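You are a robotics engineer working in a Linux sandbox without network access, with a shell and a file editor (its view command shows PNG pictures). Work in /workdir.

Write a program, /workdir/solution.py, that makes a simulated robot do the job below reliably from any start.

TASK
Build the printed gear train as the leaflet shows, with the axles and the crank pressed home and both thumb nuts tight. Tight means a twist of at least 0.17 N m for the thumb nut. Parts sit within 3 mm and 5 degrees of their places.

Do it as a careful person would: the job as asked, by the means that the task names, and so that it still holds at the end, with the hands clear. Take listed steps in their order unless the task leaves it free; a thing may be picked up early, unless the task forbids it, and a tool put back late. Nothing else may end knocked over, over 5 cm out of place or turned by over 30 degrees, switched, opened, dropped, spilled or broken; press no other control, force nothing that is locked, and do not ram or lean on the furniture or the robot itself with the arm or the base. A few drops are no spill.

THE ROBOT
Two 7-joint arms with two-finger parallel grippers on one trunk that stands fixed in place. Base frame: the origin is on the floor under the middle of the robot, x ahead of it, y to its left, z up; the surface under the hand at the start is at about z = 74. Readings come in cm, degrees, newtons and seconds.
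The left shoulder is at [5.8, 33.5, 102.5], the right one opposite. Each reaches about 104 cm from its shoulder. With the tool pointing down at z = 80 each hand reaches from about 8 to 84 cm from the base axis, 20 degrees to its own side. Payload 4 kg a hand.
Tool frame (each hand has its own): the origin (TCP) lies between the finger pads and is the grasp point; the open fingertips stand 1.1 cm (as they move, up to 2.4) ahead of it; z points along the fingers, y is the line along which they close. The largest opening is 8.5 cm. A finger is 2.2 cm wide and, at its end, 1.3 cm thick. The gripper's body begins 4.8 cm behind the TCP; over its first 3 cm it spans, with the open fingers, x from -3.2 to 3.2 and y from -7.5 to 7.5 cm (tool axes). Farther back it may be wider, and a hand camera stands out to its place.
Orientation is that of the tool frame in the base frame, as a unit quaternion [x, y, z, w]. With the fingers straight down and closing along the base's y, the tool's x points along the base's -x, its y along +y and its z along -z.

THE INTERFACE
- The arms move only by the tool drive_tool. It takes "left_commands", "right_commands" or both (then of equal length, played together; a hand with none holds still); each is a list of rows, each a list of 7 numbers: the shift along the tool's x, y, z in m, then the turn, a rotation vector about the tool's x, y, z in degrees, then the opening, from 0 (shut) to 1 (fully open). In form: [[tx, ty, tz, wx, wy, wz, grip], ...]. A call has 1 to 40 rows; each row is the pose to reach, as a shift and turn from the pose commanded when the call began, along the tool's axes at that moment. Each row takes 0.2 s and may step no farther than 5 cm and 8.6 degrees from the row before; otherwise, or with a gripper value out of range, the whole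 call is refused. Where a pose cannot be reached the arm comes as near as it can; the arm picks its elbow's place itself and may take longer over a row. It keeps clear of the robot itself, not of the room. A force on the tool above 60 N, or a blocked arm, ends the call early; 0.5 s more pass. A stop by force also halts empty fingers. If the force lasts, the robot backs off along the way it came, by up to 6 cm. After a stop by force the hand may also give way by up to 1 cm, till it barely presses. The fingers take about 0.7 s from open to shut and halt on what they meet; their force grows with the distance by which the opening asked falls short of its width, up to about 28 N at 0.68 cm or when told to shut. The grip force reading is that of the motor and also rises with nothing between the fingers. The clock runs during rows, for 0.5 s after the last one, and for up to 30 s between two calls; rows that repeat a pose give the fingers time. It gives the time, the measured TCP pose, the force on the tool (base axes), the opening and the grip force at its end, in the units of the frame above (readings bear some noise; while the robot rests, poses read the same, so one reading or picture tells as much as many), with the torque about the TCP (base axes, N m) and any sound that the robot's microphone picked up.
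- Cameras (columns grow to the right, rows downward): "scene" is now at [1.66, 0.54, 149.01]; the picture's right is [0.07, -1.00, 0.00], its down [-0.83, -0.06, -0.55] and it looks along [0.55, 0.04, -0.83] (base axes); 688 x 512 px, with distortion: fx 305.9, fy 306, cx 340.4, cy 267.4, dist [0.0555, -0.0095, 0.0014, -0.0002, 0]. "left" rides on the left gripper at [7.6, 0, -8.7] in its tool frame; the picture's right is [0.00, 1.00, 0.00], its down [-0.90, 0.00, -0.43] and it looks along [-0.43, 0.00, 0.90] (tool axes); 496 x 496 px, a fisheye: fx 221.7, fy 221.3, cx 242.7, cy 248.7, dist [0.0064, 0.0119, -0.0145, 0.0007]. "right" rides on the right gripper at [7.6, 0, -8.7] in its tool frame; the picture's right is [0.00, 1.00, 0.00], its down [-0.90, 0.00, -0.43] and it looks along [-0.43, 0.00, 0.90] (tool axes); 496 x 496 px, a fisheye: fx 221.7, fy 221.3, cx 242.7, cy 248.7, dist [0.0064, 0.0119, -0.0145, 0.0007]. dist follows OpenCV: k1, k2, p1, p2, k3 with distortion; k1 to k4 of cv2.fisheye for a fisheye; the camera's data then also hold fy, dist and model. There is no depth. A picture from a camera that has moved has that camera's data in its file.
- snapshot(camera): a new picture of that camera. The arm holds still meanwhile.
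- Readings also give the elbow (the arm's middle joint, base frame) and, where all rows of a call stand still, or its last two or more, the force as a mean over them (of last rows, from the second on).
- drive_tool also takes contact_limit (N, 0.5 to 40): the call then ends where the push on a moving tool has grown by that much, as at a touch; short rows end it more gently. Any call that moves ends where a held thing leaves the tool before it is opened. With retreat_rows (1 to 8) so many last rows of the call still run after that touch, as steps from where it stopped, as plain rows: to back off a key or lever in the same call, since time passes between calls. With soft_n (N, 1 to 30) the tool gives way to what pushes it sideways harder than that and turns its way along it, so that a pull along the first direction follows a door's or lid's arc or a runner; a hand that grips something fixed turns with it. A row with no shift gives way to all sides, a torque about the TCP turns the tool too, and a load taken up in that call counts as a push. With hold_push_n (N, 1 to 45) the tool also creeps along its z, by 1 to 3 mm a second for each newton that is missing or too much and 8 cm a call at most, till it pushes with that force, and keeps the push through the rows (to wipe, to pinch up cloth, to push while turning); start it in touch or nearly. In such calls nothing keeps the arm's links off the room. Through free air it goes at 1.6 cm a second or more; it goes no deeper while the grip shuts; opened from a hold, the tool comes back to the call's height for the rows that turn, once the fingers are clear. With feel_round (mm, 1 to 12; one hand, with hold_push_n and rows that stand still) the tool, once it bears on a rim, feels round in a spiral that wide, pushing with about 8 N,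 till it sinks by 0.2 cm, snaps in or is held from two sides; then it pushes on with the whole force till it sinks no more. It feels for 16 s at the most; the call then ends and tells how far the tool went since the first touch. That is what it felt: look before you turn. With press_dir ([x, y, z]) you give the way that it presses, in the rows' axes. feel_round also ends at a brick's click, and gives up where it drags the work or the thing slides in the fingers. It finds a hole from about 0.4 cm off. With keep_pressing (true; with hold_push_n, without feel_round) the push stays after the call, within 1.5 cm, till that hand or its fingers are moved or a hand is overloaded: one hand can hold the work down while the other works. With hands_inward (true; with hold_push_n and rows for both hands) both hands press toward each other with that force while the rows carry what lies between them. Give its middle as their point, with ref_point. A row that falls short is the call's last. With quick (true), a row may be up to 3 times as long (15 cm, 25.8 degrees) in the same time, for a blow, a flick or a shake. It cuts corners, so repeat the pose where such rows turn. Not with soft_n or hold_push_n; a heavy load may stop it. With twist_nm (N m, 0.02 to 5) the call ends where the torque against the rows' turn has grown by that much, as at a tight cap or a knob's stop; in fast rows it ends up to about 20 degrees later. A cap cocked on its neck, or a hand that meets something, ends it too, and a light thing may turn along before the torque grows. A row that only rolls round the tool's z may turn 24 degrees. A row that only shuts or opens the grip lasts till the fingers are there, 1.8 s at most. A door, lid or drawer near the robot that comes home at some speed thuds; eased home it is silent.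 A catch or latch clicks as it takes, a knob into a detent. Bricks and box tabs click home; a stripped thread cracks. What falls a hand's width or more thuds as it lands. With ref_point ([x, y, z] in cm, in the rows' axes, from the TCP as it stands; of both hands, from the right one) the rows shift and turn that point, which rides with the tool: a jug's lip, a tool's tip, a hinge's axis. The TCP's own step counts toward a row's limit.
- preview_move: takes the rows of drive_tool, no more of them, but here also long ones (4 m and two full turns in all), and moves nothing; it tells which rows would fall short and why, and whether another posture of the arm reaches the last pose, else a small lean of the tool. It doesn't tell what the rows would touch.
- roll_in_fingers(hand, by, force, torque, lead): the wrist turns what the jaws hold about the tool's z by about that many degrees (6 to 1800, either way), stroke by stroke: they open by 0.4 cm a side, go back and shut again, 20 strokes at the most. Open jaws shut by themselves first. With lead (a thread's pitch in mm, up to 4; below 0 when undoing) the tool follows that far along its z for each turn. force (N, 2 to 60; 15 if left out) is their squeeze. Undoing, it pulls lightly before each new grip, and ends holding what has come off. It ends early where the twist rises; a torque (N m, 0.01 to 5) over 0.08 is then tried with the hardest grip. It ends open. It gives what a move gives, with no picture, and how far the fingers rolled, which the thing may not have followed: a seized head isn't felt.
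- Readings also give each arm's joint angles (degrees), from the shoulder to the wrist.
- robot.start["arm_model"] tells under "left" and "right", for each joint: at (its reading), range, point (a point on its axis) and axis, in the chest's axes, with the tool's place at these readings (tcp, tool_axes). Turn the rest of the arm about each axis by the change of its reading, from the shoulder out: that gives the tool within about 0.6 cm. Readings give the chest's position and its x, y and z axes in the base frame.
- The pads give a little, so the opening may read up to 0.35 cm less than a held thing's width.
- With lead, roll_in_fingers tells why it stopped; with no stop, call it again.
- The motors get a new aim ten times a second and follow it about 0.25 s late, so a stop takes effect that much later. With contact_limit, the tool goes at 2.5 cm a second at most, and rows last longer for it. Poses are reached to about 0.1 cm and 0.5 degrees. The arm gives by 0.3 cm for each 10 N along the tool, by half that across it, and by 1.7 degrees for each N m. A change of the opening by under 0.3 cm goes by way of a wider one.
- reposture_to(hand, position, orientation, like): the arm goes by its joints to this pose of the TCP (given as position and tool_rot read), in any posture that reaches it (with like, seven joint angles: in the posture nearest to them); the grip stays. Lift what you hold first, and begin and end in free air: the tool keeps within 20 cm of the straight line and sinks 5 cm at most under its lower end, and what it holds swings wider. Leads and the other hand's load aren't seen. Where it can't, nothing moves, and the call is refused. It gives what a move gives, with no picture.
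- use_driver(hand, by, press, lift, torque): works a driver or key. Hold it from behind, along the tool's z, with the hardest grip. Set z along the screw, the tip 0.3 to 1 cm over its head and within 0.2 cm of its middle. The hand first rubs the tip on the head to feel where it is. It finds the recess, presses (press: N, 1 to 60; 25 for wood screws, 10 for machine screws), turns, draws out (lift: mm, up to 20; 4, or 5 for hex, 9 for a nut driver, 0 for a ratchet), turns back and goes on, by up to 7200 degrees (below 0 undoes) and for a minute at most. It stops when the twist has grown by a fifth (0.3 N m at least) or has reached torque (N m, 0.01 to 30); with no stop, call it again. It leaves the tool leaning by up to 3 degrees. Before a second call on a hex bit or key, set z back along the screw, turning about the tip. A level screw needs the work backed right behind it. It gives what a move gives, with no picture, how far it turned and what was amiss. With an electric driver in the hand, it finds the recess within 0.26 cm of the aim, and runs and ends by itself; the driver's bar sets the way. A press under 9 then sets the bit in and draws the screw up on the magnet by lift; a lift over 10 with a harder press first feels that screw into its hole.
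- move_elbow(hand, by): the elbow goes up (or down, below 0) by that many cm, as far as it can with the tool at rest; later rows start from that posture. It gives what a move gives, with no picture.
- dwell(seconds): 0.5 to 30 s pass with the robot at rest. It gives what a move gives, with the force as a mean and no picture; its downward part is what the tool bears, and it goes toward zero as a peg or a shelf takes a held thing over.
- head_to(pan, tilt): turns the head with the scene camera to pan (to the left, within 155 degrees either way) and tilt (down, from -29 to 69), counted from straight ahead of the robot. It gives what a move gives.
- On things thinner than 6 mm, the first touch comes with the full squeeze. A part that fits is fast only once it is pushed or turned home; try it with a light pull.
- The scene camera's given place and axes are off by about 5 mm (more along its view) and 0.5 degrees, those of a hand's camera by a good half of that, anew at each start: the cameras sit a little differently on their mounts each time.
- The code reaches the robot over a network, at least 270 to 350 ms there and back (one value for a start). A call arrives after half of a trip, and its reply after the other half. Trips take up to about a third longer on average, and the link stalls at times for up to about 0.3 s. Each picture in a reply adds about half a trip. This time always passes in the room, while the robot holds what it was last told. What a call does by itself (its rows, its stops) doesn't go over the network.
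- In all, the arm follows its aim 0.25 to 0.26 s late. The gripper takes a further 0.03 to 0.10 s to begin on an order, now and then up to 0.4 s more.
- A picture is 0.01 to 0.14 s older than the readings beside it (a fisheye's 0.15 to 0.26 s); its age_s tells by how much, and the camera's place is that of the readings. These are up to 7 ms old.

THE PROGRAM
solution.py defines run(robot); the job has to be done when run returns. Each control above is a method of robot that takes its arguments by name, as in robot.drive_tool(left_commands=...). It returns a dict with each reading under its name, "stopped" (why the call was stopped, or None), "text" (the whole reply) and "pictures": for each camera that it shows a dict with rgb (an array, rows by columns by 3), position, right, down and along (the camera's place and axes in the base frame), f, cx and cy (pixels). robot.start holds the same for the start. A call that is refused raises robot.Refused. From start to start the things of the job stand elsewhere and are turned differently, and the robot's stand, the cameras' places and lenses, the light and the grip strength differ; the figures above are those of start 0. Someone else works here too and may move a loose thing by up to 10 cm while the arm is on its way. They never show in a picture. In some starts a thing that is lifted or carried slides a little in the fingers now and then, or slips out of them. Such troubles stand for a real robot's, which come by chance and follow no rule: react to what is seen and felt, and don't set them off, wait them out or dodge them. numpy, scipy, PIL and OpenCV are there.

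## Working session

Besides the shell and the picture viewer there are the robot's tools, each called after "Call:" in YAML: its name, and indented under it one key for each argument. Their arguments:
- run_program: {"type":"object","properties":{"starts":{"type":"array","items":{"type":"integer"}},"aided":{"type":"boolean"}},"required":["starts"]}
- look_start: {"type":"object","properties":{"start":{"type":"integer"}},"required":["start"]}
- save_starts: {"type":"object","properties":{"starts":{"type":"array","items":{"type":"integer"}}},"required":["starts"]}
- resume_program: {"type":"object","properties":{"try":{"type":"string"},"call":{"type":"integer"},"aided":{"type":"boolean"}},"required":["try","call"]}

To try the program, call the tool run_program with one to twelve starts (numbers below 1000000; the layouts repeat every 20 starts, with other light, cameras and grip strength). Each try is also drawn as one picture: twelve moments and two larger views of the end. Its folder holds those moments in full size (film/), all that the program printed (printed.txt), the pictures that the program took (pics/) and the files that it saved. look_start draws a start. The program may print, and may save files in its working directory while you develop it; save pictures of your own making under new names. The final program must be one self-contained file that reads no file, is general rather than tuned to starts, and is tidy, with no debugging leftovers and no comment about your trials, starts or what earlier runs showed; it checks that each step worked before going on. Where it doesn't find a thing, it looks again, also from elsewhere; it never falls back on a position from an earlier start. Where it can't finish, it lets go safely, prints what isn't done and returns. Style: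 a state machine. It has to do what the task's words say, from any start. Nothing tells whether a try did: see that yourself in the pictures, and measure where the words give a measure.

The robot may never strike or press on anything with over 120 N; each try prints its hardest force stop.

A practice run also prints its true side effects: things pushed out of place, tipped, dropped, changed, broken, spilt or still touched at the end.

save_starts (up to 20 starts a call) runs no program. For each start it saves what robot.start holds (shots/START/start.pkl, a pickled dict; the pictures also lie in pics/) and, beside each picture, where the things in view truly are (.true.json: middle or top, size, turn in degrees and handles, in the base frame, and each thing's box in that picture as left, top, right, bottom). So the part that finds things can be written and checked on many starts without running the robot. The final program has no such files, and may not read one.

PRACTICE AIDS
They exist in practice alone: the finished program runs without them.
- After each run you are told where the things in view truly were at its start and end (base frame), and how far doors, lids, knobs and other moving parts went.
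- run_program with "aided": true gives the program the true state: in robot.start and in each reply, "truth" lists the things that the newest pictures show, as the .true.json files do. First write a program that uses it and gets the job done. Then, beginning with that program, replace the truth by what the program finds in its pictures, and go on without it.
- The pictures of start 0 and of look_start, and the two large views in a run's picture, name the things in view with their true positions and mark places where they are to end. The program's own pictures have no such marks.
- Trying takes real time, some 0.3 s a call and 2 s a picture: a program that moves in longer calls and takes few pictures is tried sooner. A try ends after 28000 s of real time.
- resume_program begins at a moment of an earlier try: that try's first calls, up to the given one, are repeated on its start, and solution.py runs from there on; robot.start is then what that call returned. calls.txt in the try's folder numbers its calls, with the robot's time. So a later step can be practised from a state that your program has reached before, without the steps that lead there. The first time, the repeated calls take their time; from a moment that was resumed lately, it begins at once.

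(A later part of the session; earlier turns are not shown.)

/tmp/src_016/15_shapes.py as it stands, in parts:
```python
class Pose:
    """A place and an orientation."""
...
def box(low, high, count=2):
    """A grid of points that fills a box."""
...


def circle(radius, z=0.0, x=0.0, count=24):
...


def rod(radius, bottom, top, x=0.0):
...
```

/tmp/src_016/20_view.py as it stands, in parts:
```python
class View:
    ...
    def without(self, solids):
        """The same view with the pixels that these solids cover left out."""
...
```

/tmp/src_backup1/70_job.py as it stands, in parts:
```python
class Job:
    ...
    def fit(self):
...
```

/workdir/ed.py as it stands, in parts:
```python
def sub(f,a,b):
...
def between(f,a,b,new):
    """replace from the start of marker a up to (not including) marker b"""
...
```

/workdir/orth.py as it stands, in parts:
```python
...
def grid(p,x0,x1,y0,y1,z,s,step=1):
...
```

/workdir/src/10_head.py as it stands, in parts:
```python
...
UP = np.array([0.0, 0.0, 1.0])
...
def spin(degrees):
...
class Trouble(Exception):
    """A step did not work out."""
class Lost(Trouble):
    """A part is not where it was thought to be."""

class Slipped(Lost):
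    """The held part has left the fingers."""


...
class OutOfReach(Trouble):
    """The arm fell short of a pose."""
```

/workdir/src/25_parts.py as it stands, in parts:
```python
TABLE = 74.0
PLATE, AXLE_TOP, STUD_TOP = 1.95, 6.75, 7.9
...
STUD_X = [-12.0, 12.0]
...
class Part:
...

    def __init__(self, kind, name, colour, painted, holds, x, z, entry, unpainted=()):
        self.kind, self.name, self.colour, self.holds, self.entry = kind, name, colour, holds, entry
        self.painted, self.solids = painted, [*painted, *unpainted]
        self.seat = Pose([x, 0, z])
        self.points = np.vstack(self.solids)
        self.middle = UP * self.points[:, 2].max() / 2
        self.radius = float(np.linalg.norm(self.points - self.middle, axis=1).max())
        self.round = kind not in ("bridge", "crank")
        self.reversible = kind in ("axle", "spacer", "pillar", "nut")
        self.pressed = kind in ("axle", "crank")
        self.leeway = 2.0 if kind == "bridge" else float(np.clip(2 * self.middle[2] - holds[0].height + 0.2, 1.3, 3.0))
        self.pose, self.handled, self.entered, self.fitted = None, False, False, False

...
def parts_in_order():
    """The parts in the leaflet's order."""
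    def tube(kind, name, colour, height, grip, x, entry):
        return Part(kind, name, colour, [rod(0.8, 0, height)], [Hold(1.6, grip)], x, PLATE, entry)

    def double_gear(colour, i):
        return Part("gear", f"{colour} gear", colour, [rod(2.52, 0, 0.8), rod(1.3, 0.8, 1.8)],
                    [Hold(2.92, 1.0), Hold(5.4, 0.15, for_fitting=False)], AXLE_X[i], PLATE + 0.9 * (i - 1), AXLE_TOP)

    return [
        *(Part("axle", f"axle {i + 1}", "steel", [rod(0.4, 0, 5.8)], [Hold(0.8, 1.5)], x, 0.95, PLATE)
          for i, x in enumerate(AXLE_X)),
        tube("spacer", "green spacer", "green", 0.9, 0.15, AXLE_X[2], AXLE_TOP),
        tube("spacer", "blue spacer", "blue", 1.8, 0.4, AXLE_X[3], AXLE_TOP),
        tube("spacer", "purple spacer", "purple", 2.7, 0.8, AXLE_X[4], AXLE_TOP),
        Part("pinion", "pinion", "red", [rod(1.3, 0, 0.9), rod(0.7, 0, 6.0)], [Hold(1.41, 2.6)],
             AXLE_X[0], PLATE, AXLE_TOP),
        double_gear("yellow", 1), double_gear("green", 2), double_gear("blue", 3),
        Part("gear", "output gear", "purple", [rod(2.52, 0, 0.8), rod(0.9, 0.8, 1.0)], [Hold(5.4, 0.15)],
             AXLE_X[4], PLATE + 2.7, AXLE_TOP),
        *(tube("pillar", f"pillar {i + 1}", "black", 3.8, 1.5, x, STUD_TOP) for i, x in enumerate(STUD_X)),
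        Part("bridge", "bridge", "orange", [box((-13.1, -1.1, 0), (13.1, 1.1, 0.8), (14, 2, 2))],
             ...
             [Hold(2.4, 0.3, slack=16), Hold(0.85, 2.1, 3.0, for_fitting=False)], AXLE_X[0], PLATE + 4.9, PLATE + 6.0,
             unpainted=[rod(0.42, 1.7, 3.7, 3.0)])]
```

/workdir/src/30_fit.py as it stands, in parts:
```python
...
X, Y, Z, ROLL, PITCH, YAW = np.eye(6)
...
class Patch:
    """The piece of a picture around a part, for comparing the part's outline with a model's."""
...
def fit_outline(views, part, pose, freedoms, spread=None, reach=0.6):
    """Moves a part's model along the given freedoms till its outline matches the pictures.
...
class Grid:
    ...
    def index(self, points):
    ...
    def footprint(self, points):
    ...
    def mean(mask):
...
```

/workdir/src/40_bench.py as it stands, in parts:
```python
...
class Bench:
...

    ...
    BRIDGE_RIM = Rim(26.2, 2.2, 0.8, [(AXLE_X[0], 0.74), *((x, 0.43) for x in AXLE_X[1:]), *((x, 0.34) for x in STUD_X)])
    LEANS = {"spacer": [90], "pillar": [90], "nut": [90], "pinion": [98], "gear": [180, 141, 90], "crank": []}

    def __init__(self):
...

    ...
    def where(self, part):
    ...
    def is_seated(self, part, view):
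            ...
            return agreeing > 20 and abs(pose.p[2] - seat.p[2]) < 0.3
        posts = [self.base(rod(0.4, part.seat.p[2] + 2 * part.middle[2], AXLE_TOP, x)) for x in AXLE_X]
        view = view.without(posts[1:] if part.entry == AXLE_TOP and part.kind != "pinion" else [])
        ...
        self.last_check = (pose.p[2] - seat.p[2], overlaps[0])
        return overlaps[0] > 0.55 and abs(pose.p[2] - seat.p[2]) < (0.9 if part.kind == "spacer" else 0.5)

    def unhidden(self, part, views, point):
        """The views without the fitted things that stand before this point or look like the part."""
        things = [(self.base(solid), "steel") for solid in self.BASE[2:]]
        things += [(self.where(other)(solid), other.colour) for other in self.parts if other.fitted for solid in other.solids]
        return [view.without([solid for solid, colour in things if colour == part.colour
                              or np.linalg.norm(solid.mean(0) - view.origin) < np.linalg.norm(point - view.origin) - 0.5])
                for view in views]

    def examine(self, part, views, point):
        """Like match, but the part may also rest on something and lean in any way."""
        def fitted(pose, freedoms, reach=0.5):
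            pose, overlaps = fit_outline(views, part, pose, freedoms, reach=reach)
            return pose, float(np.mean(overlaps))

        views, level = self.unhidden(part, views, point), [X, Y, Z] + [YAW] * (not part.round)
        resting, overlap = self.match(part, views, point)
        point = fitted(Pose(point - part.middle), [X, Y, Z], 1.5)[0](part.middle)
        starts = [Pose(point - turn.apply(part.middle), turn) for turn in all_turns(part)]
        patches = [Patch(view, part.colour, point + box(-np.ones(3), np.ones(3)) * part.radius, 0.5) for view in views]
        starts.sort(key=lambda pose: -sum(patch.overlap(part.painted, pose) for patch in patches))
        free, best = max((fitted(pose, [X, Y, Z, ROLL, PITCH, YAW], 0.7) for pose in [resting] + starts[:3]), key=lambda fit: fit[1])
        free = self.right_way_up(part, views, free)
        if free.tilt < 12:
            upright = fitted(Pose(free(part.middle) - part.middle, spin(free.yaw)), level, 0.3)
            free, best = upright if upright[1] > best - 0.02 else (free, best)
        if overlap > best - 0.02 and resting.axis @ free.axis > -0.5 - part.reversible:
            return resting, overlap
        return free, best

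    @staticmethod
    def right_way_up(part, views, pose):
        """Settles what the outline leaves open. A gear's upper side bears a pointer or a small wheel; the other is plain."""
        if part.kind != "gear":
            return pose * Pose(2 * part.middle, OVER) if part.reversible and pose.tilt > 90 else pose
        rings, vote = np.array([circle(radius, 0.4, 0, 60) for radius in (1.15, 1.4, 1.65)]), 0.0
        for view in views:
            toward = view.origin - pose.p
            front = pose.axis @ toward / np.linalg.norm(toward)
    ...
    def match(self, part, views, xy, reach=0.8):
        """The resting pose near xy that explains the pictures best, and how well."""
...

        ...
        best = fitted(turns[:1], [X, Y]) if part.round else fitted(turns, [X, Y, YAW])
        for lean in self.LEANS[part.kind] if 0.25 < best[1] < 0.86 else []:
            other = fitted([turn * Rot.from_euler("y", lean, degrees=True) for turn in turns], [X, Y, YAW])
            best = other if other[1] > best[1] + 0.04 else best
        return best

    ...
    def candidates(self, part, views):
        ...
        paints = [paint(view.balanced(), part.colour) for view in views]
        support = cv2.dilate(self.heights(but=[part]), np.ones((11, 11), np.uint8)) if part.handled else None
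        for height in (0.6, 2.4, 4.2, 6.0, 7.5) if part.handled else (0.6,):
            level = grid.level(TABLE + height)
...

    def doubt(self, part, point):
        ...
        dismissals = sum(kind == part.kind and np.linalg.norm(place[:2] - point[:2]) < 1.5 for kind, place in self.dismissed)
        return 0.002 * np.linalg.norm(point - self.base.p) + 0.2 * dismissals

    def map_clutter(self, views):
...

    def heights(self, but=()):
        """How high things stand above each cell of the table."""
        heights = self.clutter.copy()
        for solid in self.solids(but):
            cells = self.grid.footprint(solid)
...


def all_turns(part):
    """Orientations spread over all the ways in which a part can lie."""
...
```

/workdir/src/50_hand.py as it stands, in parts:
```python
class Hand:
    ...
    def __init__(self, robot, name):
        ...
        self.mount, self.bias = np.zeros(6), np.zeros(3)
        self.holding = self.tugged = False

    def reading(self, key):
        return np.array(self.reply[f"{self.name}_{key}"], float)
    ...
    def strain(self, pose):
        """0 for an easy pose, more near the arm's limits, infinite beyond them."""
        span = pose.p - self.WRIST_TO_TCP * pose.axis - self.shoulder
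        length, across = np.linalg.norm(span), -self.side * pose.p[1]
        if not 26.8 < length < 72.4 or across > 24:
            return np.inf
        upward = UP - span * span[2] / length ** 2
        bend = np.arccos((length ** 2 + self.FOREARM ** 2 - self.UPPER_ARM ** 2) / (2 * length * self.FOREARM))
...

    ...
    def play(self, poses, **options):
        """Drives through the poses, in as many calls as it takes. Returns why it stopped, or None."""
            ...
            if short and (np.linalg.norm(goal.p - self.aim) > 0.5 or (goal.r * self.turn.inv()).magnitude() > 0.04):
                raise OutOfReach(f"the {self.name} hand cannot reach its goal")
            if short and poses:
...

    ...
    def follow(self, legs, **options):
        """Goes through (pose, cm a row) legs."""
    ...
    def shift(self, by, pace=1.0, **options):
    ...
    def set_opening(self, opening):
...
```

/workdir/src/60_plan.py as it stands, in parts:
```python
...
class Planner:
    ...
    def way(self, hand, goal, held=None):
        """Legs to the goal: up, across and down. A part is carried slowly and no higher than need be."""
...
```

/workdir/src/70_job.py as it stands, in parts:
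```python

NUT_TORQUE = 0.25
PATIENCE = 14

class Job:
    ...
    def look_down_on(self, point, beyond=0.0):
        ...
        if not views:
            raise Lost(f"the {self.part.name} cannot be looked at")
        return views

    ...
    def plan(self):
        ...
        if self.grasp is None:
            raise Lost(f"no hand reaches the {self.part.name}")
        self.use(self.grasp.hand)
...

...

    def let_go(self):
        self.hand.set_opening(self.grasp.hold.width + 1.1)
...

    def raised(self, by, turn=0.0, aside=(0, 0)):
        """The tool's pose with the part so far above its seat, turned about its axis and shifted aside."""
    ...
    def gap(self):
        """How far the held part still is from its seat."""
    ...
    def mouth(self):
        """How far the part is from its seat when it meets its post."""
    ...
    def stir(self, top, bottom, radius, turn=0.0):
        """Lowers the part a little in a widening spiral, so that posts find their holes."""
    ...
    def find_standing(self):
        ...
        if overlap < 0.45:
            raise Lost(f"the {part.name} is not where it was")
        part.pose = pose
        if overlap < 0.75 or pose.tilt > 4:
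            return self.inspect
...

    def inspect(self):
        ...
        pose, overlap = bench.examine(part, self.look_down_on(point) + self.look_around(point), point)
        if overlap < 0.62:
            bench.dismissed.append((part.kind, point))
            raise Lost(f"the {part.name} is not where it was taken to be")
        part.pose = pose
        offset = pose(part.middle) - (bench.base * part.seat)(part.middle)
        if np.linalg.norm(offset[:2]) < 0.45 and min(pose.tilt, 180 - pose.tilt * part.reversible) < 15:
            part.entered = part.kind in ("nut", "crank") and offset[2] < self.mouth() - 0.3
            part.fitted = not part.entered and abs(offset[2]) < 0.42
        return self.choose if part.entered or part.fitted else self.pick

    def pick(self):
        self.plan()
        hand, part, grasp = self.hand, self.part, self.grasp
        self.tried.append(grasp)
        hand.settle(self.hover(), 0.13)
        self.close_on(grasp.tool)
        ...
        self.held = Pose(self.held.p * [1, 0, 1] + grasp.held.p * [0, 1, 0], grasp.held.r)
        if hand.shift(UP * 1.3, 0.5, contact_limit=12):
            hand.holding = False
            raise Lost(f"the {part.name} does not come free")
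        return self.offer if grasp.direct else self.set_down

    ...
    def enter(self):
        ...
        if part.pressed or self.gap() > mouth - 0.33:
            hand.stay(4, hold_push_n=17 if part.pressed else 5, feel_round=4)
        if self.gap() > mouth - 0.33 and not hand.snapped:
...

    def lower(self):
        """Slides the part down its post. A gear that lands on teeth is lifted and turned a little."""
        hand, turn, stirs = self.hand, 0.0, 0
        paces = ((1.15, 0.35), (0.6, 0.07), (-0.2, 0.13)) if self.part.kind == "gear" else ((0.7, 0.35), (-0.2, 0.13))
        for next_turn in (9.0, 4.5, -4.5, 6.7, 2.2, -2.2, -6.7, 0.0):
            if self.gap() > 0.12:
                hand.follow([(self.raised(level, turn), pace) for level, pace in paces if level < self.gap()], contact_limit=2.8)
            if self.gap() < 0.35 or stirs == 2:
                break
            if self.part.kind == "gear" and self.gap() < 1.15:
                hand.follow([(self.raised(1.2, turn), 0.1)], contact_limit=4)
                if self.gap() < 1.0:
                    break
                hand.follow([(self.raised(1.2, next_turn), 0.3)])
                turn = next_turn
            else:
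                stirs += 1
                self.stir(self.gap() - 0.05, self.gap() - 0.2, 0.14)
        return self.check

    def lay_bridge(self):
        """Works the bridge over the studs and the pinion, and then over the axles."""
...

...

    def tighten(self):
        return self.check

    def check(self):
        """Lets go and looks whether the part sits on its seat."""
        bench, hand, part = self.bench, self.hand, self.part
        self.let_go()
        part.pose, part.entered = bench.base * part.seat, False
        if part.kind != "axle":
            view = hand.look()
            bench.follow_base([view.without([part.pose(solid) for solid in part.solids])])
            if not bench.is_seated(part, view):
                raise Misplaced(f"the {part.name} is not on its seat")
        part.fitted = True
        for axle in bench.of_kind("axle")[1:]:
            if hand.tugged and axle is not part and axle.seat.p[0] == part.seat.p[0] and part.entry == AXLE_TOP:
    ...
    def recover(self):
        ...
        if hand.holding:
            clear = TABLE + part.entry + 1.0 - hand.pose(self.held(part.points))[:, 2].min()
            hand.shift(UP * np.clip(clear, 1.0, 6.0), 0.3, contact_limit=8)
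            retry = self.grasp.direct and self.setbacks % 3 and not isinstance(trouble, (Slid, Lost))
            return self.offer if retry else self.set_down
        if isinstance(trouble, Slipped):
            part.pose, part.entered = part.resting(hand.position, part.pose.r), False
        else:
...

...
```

View /workdir/v/a.png

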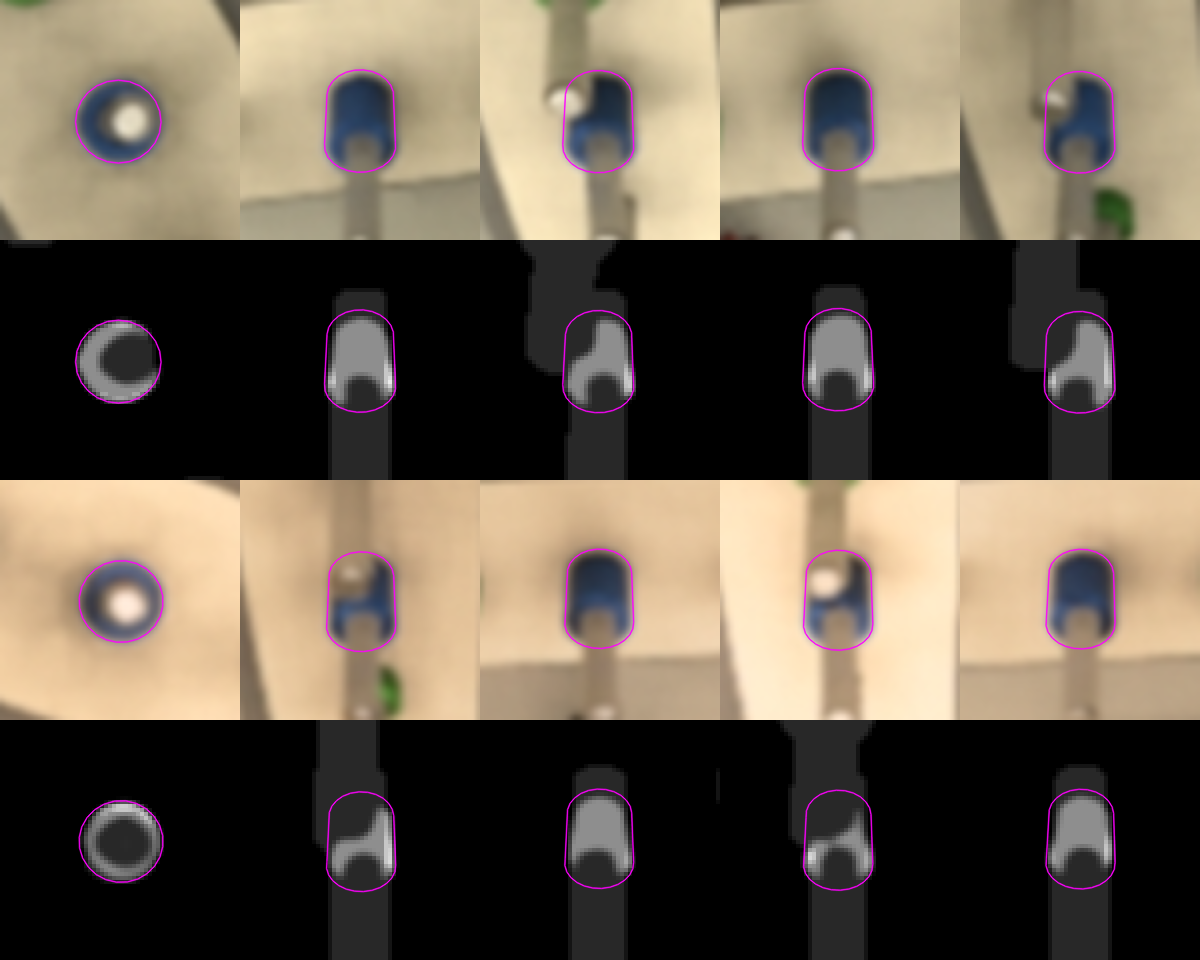

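```bash
cd /workdir && python3 - <<'E'
from ed import *
# head
sub('10_head.py','''class Slipped(Lost):''','''class Absent(Lost):
    """A close look does not show the part at the place that it was given."""


class Slipped(Lost):''')
# parts
sub('25_parts.py','''    def __init__(self, kind, name, colour, painted, holds, x, z, entry, unpainted=()):''','''    def __init__(self, kind, name, colour, painted, holds, x, z, entry, unpainted=(), middle=None):''')
sub('25_parts.py','''        self.middle = UP * self.points[:, 2].max() / 2
''','''        self.height = float(self.points[:, 2].max())
        self.middle = np.array(middle or UP * self.height / 2)
''')
sub('25_parts.py','np.clip(2 * self.middle[2] - holds[0].height','np.clip(self.height - holds[0].height')
sub('25_parts.py','unpainted=[rod(0.42, 1.7, 3.7, 3.0)])]','unpainted=[rod(0.42, 1.7, 3.7, 3.0)], middle=(0.5, 0, 1.0))]')
# bench
sub('40_bench.py','''    LEANS = {"spacer": [90], "pillar": [90], "nut": [90], "pinion": [98], "gear": [180, 141, 90], "crank": []}
''','''    LEANS = {"spacer": [(90, 0)], "pillar": [(90, 0)], "nut": [(90, 0)], "pinion": [(98, 0)],
             "gear": [(180, 0), (141, 0), (90, 0)], "crank": [(28, 0), (90, 82), (90, -82), (153, 180)]}
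''')
sub('40_bench.py','part.seat.p[2] + 2 * part.middle[2], AXLE_TOP','part.seat.p[2] + part.height, AXLE_TOP')
sub('40_bench.py','''        return overlaps[0] > 0.55 and abs(pose.p[2] - seat.p[2]) < (0.9 if part.kind == "spacer" else 0.5)
''','''        least, slack = (0.35, 1.6) if part.kind == "spacer" else (0.55, 0.5)
        return overlaps[0] > least and abs(pose.p[2] - seat.p[2]) < slack
''')
between('40_bench.py','    def unhidden(self, part, views, point):','    @staticmethod\n    def right_way_up','''    def unhidden(self, part, views, point):
        """The views without the fitted things that stand before this point or look like the part."""
        fitted = [other for other in self.parts if other.fitted]
        posts = [(x, STUD_TOP) for x in STUD_X] + [(other.seat.p[0], AXLE_TOP) for other in fitted if other.kind == "axle"]
        things = [(self.base(rod(0.3, z - 0.6, z, x)), "steel") for x, top in posts for z in np.arange(top, PLATE, -0.6)]
        things += [(self.where(other)(solid), other.colour) for other in fitted if other.kind != "axle" for solid in other.solids]
        return [view.without([solid for solid, colour in things if colour == part.colour
                              or np.linalg.norm(solid.mean(0) - view.origin) < np.linalg.norm(point - view.origin) - 1.1])
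                for view in views]

    def examine(self, part, views, point):
        """Like match, but next to a known thing the part may also rest on it and lean in any way."""
        def fitted(pose, freedoms, reach=0.5):
            pose, overlaps = fit_outline(views, part, pose, freedoms, reach=reach)
            return pose, float(np.mean(overlaps))

        views, support = self.unhidden(part, views, point), self.support(part)
        resting, overlap = self.match(part, views, point)
        if not support[self.grid.footprint(point + circle(part.radius))].any():
            return resting, overlap
        point = fitted(Pose(point - part.middle), [X, Y, Z], 1.5)[0](part.middle)
        starts = [Pose(point - turn.apply(part.middle), turn) for turn in all_turns(part)]
        patches = [Patch(view, part.colour, point + box(-np.ones(3), np.ones(3)) * part.radius, 0.5) for view in views]
        starts.sort(key=lambda pose: -sum(patch.overlap(part.painted, pose) for patch in patches))
        fits = [fitted(pose, [X, Y, Z, ROLL, PITCH, YAW], 0.7) for pose in [resting] + starts[:3 if part.round else 8]]
        free, best = max(fits, key=lambda fit: fit[1])
        free = self.right_way_up(part, views, free)
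        if free.tilt < 12:
            upright = fitted(Pose(free.p, spin(free.yaw)), [X, Y, Z] + [YAW] * (not part.round), 0.3)
            free, best = upright if upright[1] > best - 0.02 else (free, best)
        points = free(part.points)
        borne = -0.15 < (points[:, 2] - TABLE).min() and (points[:, 2] - TABLE - support[self.grid.index(points)]).min() < 0.6
        flat = self.grid.footprint(resting(part.points))
        possible = (self.heights([part], False)[flat] > 0).mean() < 0.3 and (part.reversible or resting.axis @ free.axis > -0.5)
        return (resting, overlap) if not borne or (possible and overlap > best - 0.03) else (free, best)

''')
sub('40_bench.py','''        for lean in self.LEANS[part.kind] if 0.25 < best[1] < 0.86 else []:
            other = fitted([turn * Rot.from_euler("y", lean, degrees=True) for turn in turns], [X, Y, YAW])
''','''        for lean in self.LEANS[part.kind] if 0.25 < best[1] < 0.88 else []:
            other = fitted([turn * Rot.from_euler("YZ", lean, degrees=True) for turn in turns], [X, Y, YAW])
''')
sub('40_bench.py','''        support = cv2.dilate(self.heights(but=[part]), np.ones((11, 11), np.uint8)) if part.handled else None
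''','''        support = self.support(part)
''')
sub('40_bench.py','''        return 0.002 * np.linalg.norm(point - self.base.p) + 0.2 * dismissals
''','''        distance = np.linalg.norm(point - self.base.p)
        return 0.002 * distance + 0.01 * max(0.0, distance - 45) + 0.2 * dismissals
''')
sub('40_bench.py','''    def heights(self, but=()):
        """How high things stand above each cell of the table."""
        heights = self.clutter.copy()
''','''    def support(self, part):
        """How high the known things stand that the part could rest on, at or close to each cell."""
        return cv2.dilate(self.heights([part], False), np.ones((7, 7), np.uint8))

    def heights(self, but=(), clutter=True):
        """How high things stand above each cell of the table."""
        heights = self.clutter * np.float32(clutter)
''')
# hand
sub('50_hand.py','''        self.holding = self.tugged = False
''','''        self.holding = self.tugged = False
        self.beyond_reach = []
''')
sub('50_hand.py','''        span = pose.p - self.WRIST_TO_TCP * pose.axis - self.shoulder
        length, across = np.linalg.norm(span), -self.side * pose.p[1]
        if not 26.8 < length < 72.4 or across > 24:
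            return np.inf
''','''        wrist = pose.p - self.WRIST_TO_TCP * pose.axis
        span = wrist - self.shoulder
        length, across = np.linalg.norm(span), max(-self.side * pose.p[1], -self.side * wrist[1])
        if not 26.8 < length < 72.4 or across > 24:
            return np.inf
        if any(np.linalg.norm(pose.p - other.p) < 3 and (pose.r * other.r.inv()).magnitude() < 0.2 for other in self.beyond_reach):
            return np.inf
''')
sub('50_hand.py','''                raise OutOfReach(''','''                self.beyond_reach.append((poses or [goal])[-1])
                raise OutOfReach(''')
# job
sub('70_job.py','NUT_TORQUE = 0.25\n','NUT_TORQUE, TIGHT = 0.25, 0.17\n')
sub('70_job.py','raise Lost(f"the {self.part.name} cannot be looked at")','raise Absent(f"the {self.part.name} cannot be looked at")')
sub('70_job.py','raise Lost(f"no hand reaches the {self.part.name}")','raise Absent(f"no hand reaches the {self.part.name}")')
sub('70_job.py','''            raise Lost(f"the {part.name} is not where it was")
        part.pose = pose
        if overlap''','''            raise Absent(f"the {part.name} is not where it was")
        part.pose = pose
        if overlap''')
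between('70_job.py','''        if overlap < 0.62:
            bench.dismissed''','    def pick(self):','''        offset = pose(part.middle) - (bench.base * part.seat)(part.middle)
        on_post = np.linalg.norm(offset[:2]) < 0.45 and min(pose.tilt, 180 - pose.tilt * part.reversible) < 15
        if overlap < (0.45 if on_post else 0.62 if part.handled and np.linalg.norm(offset) < 18 else 0.72):
            raise Absent(f"the {part.name} is not where it was taken to be")
        part.pose = pose
        if on_post:
            part.entered = part.kind in ("nut", "crank") and offset[2] < self.mouth() - 0.3
            part.fitted = not part.entered and abs(offset[2]) < (0.8 if part.kind == "spacer" else 0.42)
        return self.choose if part.entered or part.fitted else self.pick

''')
sub('70_job.py','''        if hand.shift(UP * 1.3, 0.5, contact_limit=12):
            hand.holding = False
            raise Lost(f"the {part.name} does not come free")
''','''        if not self.lift_clear():
            hand.holding = False
            raise Lost(f"the {part.name} does not come free")
''')
sub('70_job.py','''    def let_go(self):''','''    def lift_clear(self):
        """Lifts the held part a little, or off the post that it is on, without tugging. Returns whether it came."""
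        hand, points = self.hand, self.hand.pose(self.held(self.part.points))
        planner = self.planner()
        level = hand.aim[2] + np.clip(planner.overlap(planner.near, points) + 0.4, 1.3, 6.5)
        for _ in range(3):
            if not hand.shift(UP * (level - hand.aim[2]), 0.4, contact_limit=6):
                return True
        return False

    def let_go(self):''')
between('70_job.py','    def lower(self):','    def lay_bridge(self):','''    def lower(self):
        """Slides the part down its post. A gear that lands on teeth is lifted and turned a little."""
        hand, gear, turn = self.hand, self.part.kind == "gear", 0.0
        above = 1.15 if gear else 0.5
        for _ in range(3):
            if self.gap() > above + 0.1 and hand.follow([(self.raised(above), 0.35)], contact_limit=5):
                self.stir(self.gap() - 0.05, self.gap() - 0.2, 0.14)
        for next_turn in (9.0, 4.5, -4.5, 6.7, 2.2, -2.2, -6.7, 0.0):
            if self.gap() > 0.12:
                legs = [(self.raised(level, turn), pace) for level, pace in ((0.6, 0.07), (-0.2, 0.13)) if level < self.gap()]
                hand.follow(legs, contact_limit=2.8)
            if not gear or not 0.35 < self.gap() < 1.25:
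                break
            hand.follow([(self.raised(1.2, turn), 0.1)], contact_limit=4.5)
            if self.gap() < 1.0:
                break
            hand.follow([(self.raised(1.2, next_turn), 0.3)])
            turn = next_turn
        return self.check

''')
sub('70_job.py','hold_push_n=17 if part.pressed else 5','hold_push_n=17 if part.pressed else 3 if part.kind == "gear" else 5')
sub('70_job.py','''    def tighten(self):
        return self.check
''','''    def tighten(self):
        """Turns the nut on with the hardest grip and measures the twist that it bears."""
        hand, twists = self.hand, []
        for _ in range(3):
            hand.follow([(self.raised(0.1), 0.2)], contact_limit=4)
            hand.set_opening(0)
            for _ in range(9):
                hand.play([Pose(hand.aim, spin(-turn) * hand.turn) for turn in np.linspace(1.75, 7.0, 4)])
                twists.append(hand.moment[2])
                if len(twists) > 5 and sorted(twists)[-3] > TIGHT and np.mean(twists[-6:]) > 0.6 * TIGHT:
                    self.twists = twists
                    return self.check
            hand.set_opening(3.5)
        raise Trouble(f"the {self.part.name} does not come tight")
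''')
sub('70_job.py','''            clear = TABLE + part.entry + 1.0 - hand.pose(self.held(part.points))[:, 2].min()
            hand.shift(UP * np.clip(clear, 1.0, 6.0), 0.3, contact_limit=8)
''','''            self.lift_clear()
''')
sub('70_job.py','''        if isinstance(trouble, Slipped):
''','''        if isinstance(trouble, Absent):
            self.bench.dismissed.append((part.kind, part.pose(part.middle)))
        if isinstance(trouble, Slipped):
''')
E
grep -n "2 \* part.middle\|2 \* self.middle" src/[0-9]*.py; python3 t19.py 017 60 62 64 66 68 71
```

```text
src/40_bench.py:186:            return pose * Pose(2 * part.middle, OVER) if part.reversible and pose.tilt > 90 else pose
src/60_plan.py:96:            ends.append(pose * Pose(2 * part.middle, OVER))
src/70_job.py:217:        top = part.pose(2 * part.middle)
src/70_job.py:221:        part.pose = Pose(tops[0] - 2 * part.middle)
60 1370 crank 5 [ 63.14 -23.4   75.2 ] 28 0.94 2s | was [ 63.1  -23.39  76.18] 27.7 None
60 1537 crank 5 [ 52.66 -16.98  75.12] 90 0.92 2s | was [ 52.45 -16.98  76.05] 17.5 None
60 1665 crank 5 [ 52.47 -16.83  75.12] 90 0.93 2s | was [ 52.31 -16.97  76.11] 19.1 None
60 1806 crank 5 [ 52.66 -16.31  75.12] 90 0.92 2s | was [ 52.58 -16.46  76.13] 20.0 None
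60 1944 crank 5 [ 52.6  -15.63  75.12] 90 0.92 1s | was [ 52.64 -15.84  76.06] 17.7 None
60 2088 crank 5 [ 52.26 -15.36  75.  ] 0 0.7 2s | was [ 51.55 -16.    75.29] 86.6 None
62 347 blue spacer 5 [ 41.13 -12.24  77.11] 0 0.64 1s | was [ 41.14 -12.23  76.85] 0.0 ([41.1, -12.2, 76.9], 0)
62 477 blue spacer 4 [62.39 63.59 74.9 ] 0 0.0 0s | was [62.54 63.63 74.9 ] 0.0 ([41.1, -8.4, 76.4], 0)
62 564 blue spacer 5 [61.5  59.08 74.9 ] 0 0.41 0s | was [61.57 59.05 77.36] 4.1 ([41.1, -8.4, 76.4], 0)
62 647 blue spacer 5 [58.32 37.75 74.9 ] 0 0.6 0s | was [58.33 37.75 76.94] 1.2 ([41.1, -8.4, 76.4], 0)
62 769 blue spacer 5 [58.31 37.96 74.9 ] 0 0.59 0s | was [58.32 37.94 76.89] 3.4 ([41.1, -8.4, 76.4], 0)
62 1060 yellow gear 4 [41.15 -4.68 77.74] 0 0.88 2s | was [41.16 -4.68 77.76] 0.0 ([41.1, -4.7, 77.8], 2)
62 1284 pillar 1 5 [ 62.64 -24.95  75.9 ] 0 0.89 0s | was [ 62.65 -24.95  75.9 ] 0.0 ([62.6, -25.0, 75.9], 0)
64 587 pillar 1 4 [ 54.06 -10.36  74.8 ] 90 0.79 0s | was [ 54.07 -10.36  74.8 ] 90.0 ([54.1, -10.4, 74.8], 90)
66 327 blue spacer 5 [ 53.09 -15.6   77.08] 0 0.53 1s | was [ 53.09 -15.59  76.85] 0.0 ([53.1, -15.6, 76.9], 0)
66 426 blue spacer 5 [ 53.1  -15.6   76.97] 0 0.3 1s | was [ 53.02 -16.7   71.66] 18.4 ([53.1, -15.6, 76.9], 0)
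66 670 blue spacer 5 [71.61 58.91 74.9 ] 0 0.42 0s | was [71.59 58.92 77.27] 4.7 ([53.5, -11.9, 76.4], 0)
66 720 blue spacer 5 [69.04 35.77 74.9 ] 0 0.61 0s | was [69.05 35.76 76.95] 3.3 ([53.5, -11.9, 76.4], 0)
66 834 blue spacer 5 [69.31 35.57 74.9 ] 0 0.58 0s | was [69.3  35.54 76.94] 2.8 ([53.5, -11.9, 76.4], 0)
66 1015 pinion 4 [43.35 -8.2  77.  ] 0 0.84 0s | was [43.35 -8.19 77.  ] 0.0 ([43.3, -8.2, 77.0], 0)
66 1076 yellow gear 5 [ 45.84 -34.32  74.9 ] 0 0.91 0s | was [ 45.84 -34.32  74.9 ] 0.0 ([45.8, -34.3, 74.9], 0)
66 1154 yellow gear 5 [53.82 -8.28 77.88] 0 0.88 3s | was [53.82 -8.27 77.89] 0.0 ([53.8, -8.3, 78.0], 3)
68 373 pinion 5 [59.63 19.83 77.  ] 0 0.86 0s | was [59.63 19.84 77.  ] 0.0 ([59.7, 19.9, 77.0], 0)
68 516 green gear 4 [46.04 -3.7  78.5 ] 0 0.85 2s | was [46.04 -3.69 78.43] 0.0 ([46.0, -3.7, 78.6], 2)
68 625 green gear 4 [46.13 -3.7  77.7 ] 0 0.76 3s | was [46.12 -3.69 77.7 ] 0.0 ([46.1, -3.6, 77.8], 0)
71 299 green spacer 5 [70.75 53.18 74.45] 0 0.0 0s | was [70.72 53.18 74.8 ] 90.0 ([28.9, 4.1, 74.9], 0)
71 490 blue spacer 4 [ 35.94 -10.78  77.07] 0 0.68 1s | was [ 36.01 -10.77  76.85] 0.0 ([35.9, -10.8, 76.9], 1)
71 570 blue spacer 4 [ 35.94 -10.82  77.1 ] 0 0.53 1s | was [ 35.96 -11.19  75.37] 10.5 ([35.9, -10.8, 76.9], 1)
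71 681 blue spacer 4 [ 35.94 -10.81  77.07] 0 0.55 1s | was [ 35.94 -11.16  75.22] 4.4 ([35.9, -10.8, 76.9], 1)
71 792 blue spacer 4 [ 35.96 -10.81  77.07] 0 0.52 1s | was [ 35.94 -11.23  74.9 ] 0.0 ([35.9, -10.8, 76.9], 1)
71 903 blue spacer 4 [ 35.95 -10.82  77.09] 0 0.51 1s | was [ 35.95 -11.23  74.9 ] 0.0 ([35.9, -10.8, 76.9], 1)
71 1015 blue spacer 4 [ 35.93 -10.81  77.07] 0 0.48 1s | was [ 35.95 -11.22  74.9 ] 0.0 ([35.9, -10.8, 76.9], 1)
```

```bash
cd /workdir && ls && ls src && wc -l src/*.py && cat mk.sh
```

```text
ba0.npy
ba0.py
cam.py
dv.py
ed.py
exp_data.py
explib.py
lg.sh
mk.sh
mounts.pkl
orth.py
pics
pin.py
pr.sh
runs
sh.py
shots
solution.py
src
st.py
start0
t1.py
t10.py
t11.py
t12.py
t13.py
t14.py
t15.py
t16.py
t17.py
t18.py
t19.py
t2.py
t3.py
t4.py
t5.py
t6.py
t7.py
t8.py
t9.py
t_cal.py
tile.py
truth.py
v
10_head.py
15_shapes.py
20_view.py
25_parts.py
30_fit.py
40_bench.py
50_hand.py
60_plan.py
70_job.py
dev_bridge.py
dev_common.py
dev_nut.py
dev_run.py
dev_skel.py
exp_carry.py
exp_move.py
    79 src/10_head.py
    54 src/15_shapes.py
    77 src/20_view.py
    73 src/25_parts.py
   276 src/30_fit.py
   295 src/40_bench.py
   152 src/50_hand.py
   160 src/60_plan.py
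   477 src/70_job.py
    68 src/dev_bridge.py
    58 src/dev_common.py
    22 src/dev_nut.py
    27 src/dev_run.py
    41 src/dev_skel.py
    65 src/exp_carry.py
    18 src/exp_move.py
  1942 total
#!/bin/bash
cat src/[0-9]*.py src/dev_common.py src/$1.py > solution.py && python3 -c "import ast;ast.parse(open('solution.py').read())"
```

```bash
cd /workdir && cat src/10_head.py src/15_shapes.py src/20_view.py
```

```text
import copy
from contextlib import suppress
from functools import lru_cache
from itertools import permutations, product
from typing import NamedTuple

import cv2
import numpy as np
from scipy.ndimage import gaussian_filter1d, maximum_filter1d
from scipy.optimize import least_squares
from scipy.spatial.transform import Rotation as Rot

UP = np.array([0.0, 0.0, 1.0])
DOWN = Rot.from_quat([0, 1, 0, 0])
OVER = Rot.from_quat([1, 0, 0, 0])
CAMERA_IN_TOOL = np.array([7.6, 0.0, -8.7])


def spin(degrees):
    return Rot.from_euler("z", degrees, degrees=True)


def facing(yaw, pitch=0.0):
    """Tool orientation: fingers down, turned by yaw, then leant toward the camera's side by pitch."""
    return spin(yaw) * Rot.from_euler("y", -pitch, degrees=True) * DOWN


def swing(a, b):
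    """The least rotation that takes the direction a to the direction b."""
    axis = np.cross(a, b)
    size = np.linalg.norm(axis)
    if size < 1e-9:
        return Rot.from_rotvec([0.0 if np.dot(a, b) > 0 else np.pi, 0, 0])
    return Rot.from_rotvec(axis / size * np.arctan2(size, np.dot(a, b)))


def bearing(v):
    return float(np.degrees(np.arctan2(v[1], v[0])))


def wrap(degrees):
    return (degrees + 180.0) % 360.0 - 180.0


def at(point, z):
    return np.array([point[0], point[1], z], float)


def tip_length(width):
    """How far the fingertips stand ahead of the TCP at this opening."""
    return float(np.sqrt(5.71 ** 2 - (width / 2 - 0.49) ** 2) - 3.27)


class Trouble(Exception):
    """A step did not work out."""


class Lost(Trouble):
    """A part is not where it was thought to be."""


class Absent(Lost):
    """A close look does not show the part at the place that it was given."""


class Slipped(Lost):
    """The held part has left the fingers."""


class Slid(Trouble):
    """The held part has shifted in the fingers."""


class Misplaced(Trouble):
    """A part that was let go is not on its seat."""


class OutOfReach(Trouble):
    """The arm fell short of a pose."""


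class Pose:
    """A place and an orientation."""

    def __init__(self, p, r=Rot.identity()):
        self.p, self.r = np.array(p, float), r

    def __call__(self, points):
        return np.asarray(points, float) @ self.r.as_matrix().T + self.p

    def __mul__(self, other):
        return Pose(self(other.p), self.r * other.r)

    def inverse(self):
        back = self.r.inv()
        return Pose(-back.apply(self.p), back)

    def nudged(self, twist, pivot=(0, 0, 0)):
        """Shifted by twist[:3] and turned by twist[3:] (degrees) about a point of its own."""
        turn, centre = Rot.from_rotvec(twist[3:], degrees=True), self(pivot)
        return Pose(centre + twist[:3] + turn.apply(self.p - centre), turn * self.r)

    axis = property(lambda self: self.r.apply(UP))
    tilt = property(lambda self: float(np.degrees(np.arccos(np.clip(self.axis[2], -1, 1)))))
    yaw = property(lambda self: bearing(self.r.apply([1, 0, 0])))


def box(low, high, count=2):
    """A grid of points that fills a box."""
    axes = [np.linspace(a, b, n) for a, b, n in zip(low, high, np.broadcast_to(count, 3))]
    return np.stack(np.meshgrid(*axes), -1).reshape(-1, 3)


def circle(radius, z=0.0, x=0.0, count=24):
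    angle = np.arange(count) * 2 * np.pi / count
    return np.column_stack([x + radius * np.cos(angle), radius * np.sin(angle), np.full(count, float(z))])


def rod(radius, bottom, top, x=0.0):
    return np.vstack([circle(radius, bottom, x), circle(radius, top, x)])


def gripper_boxes(width):
    """The gripper as boxes in the tool frame: fingers, their links, body, wrist and camera."""
    half, tip = width / 2, tip_length(width)
    boxes = []
    for side in (1, -1):
        boxes += [((-1.1, side * half, tip - 3.8), (1.1, side * (half + 1.35), tip)),
                  ((-1.4, side * (half + 0.3), tip - 5.5), (1.4, side * (half + 3.0), tip - 3.0)),
                  ((-1.9, side * 1.3, -6.0), (1.9, side * min(7.5, half + 4.0), tip - 5.0))]
    return boxes + [((-3.2, -5.5, -8.0), (3.2, 5.5, -4.8)),
                    ((-4.6, -4.6, -30.0), (4.6, 4.6, -9.0)),
                    ((4.0, -2.2, -12.5), (10.0, 2.2, -7.6))]


class View:
    """A picture from a hand's fisheye camera, together with that camera."""

    def __init__(self, picture, hand):
        self.rgb = np.asarray(picture["rgb"], np.uint8)
        self.hand = hand
        self.dist = np.array(picture["dist"], float)
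        self.focal = np.array([picture["f"], picture["fy"]], float)
        self.centre = np.array([picture["cx"], picture["cy"]], float)
        self.given = (np.array(picture["position"], float),
                      np.array([picture["right"], picture["down"], picture["along"]], float))
        self.tool = hand.pose
        self.remount(hand.mount)
        self.valid = self.clear_area(hand.width)
        self.grey = self.grey_level()

    def remount(self, mount):
        """Applies a correction of the camera's seat: a shift and a turn in the camera's own axes."""
        origin, axes = self.given
        self.origin = origin - self.hand.bias + mount[:3] @ axes
        self.axes = Rot.from_rotvec(mount[3:], degrees=True).as_matrix().T @ axes

    def project(self, points):
        q, k = (np.asarray(points, float) - self.origin) @ self.axes.T, self.dist
        r = np.hypot(q[..., 0], q[..., 1]) + 1e-12
        angle = np.minimum(np.arctan2(r, q[..., 2]), 1.4)
        t = angle * angle
        scale = angle * (1 + t * (k[0] + t * (k[1] + t * (k[2] + t * k[3])))) / r
        return self.centre + self.focal * q[..., :2] * scale[..., None]

    def clear_area(self, width):
        """The pixels that are inside the lens's circle and not covered by the gripper."""
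        rows, columns = self.rgb.shape[:2]
        valid = cv2.circle(np.zeros((rows, columns), np.uint8), (columns // 2, rows // 2), rows // 2 - 8, 1, -1)
        half, tip = width / 2, tip_length(width)
        covers = [((-3.2, y, -8.0), (3.2, y + 4, -6.0)) for y in range(-18, 18, 4)]
        for side in (1, -1):
            covers += [((-1.1, side * half, tip - 4.0), (1.0, side * (half + 1.5), tip - 0.1)),
                       ((-1.1, side * half, tip - 7.0), (1.3, side * (half + 4.5), tip - 3.0)),
                       ((-1.1, side * (half + 3), -8.0), (2.0, side * 14, tip - 5.0))]
        for low, high in covers:
            corners = self.project(self.tool(box(low, high, 3)))
            cv2.fillConvexPoly(valid, cv2.convexHull(np.round(corners).astype(np.int32)), 0)
        return cv2.erode(valid, np.ones((3, 3), np.uint8)) > 0

    def grey_level(self):
        """The colour that the grey table has in this picture."""
        pixels = self.rgb[::3, ::3][self.valid[::3, ::3]].astype(np.float32)
        top = pixels.max(1)
        pale = pixels[(top > 95) & (top < 250) & (top - pixels.min(1) < 0.33 * top)]
        return np.median(pale, 0) if len(pale) > 50 else np.full(3, 180, np.float32)

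    def without(self, solids):
        """The same view with the pixels that these solids cover left out."""
        covered = np.zeros(self.valid.shape, np.uint8)
        for solid in solids:
            cv2.fillConvexPoly(covered, cv2.convexHull(np.round(self.project(solid)).astype(np.int32)), 1)
        view = copy.copy(self)
        view.valid = self.valid & (cv2.dilate(covered, np.ones((5, 5), np.uint8)) == 0)
        return view

    def sees(self, points):
        uv = np.clip(np.round(self.project(points)), 0, np.subtract(self.valid.shape[::-1], 1)).astype(int)
        return self.valid[uv[..., 1], uv[..., 0]]

    def balanced(self, window=np.s_[:, :]):
        """Colours in units of the table's grey."""
        return self.rgb[window].astype(np.float32) / self.grey

    def sample(self, uv, image=None):
        uv = np.asarray(uv, np.float32)
        return cv2.remap(self.balanced() if image is None else image, uv[..., 0], uv[..., 1], cv2.INTER_CUBIC)

    def pixel_size(self, point):
        return float(np.linalg.norm(point - self.origin) / self.focal[0])
```

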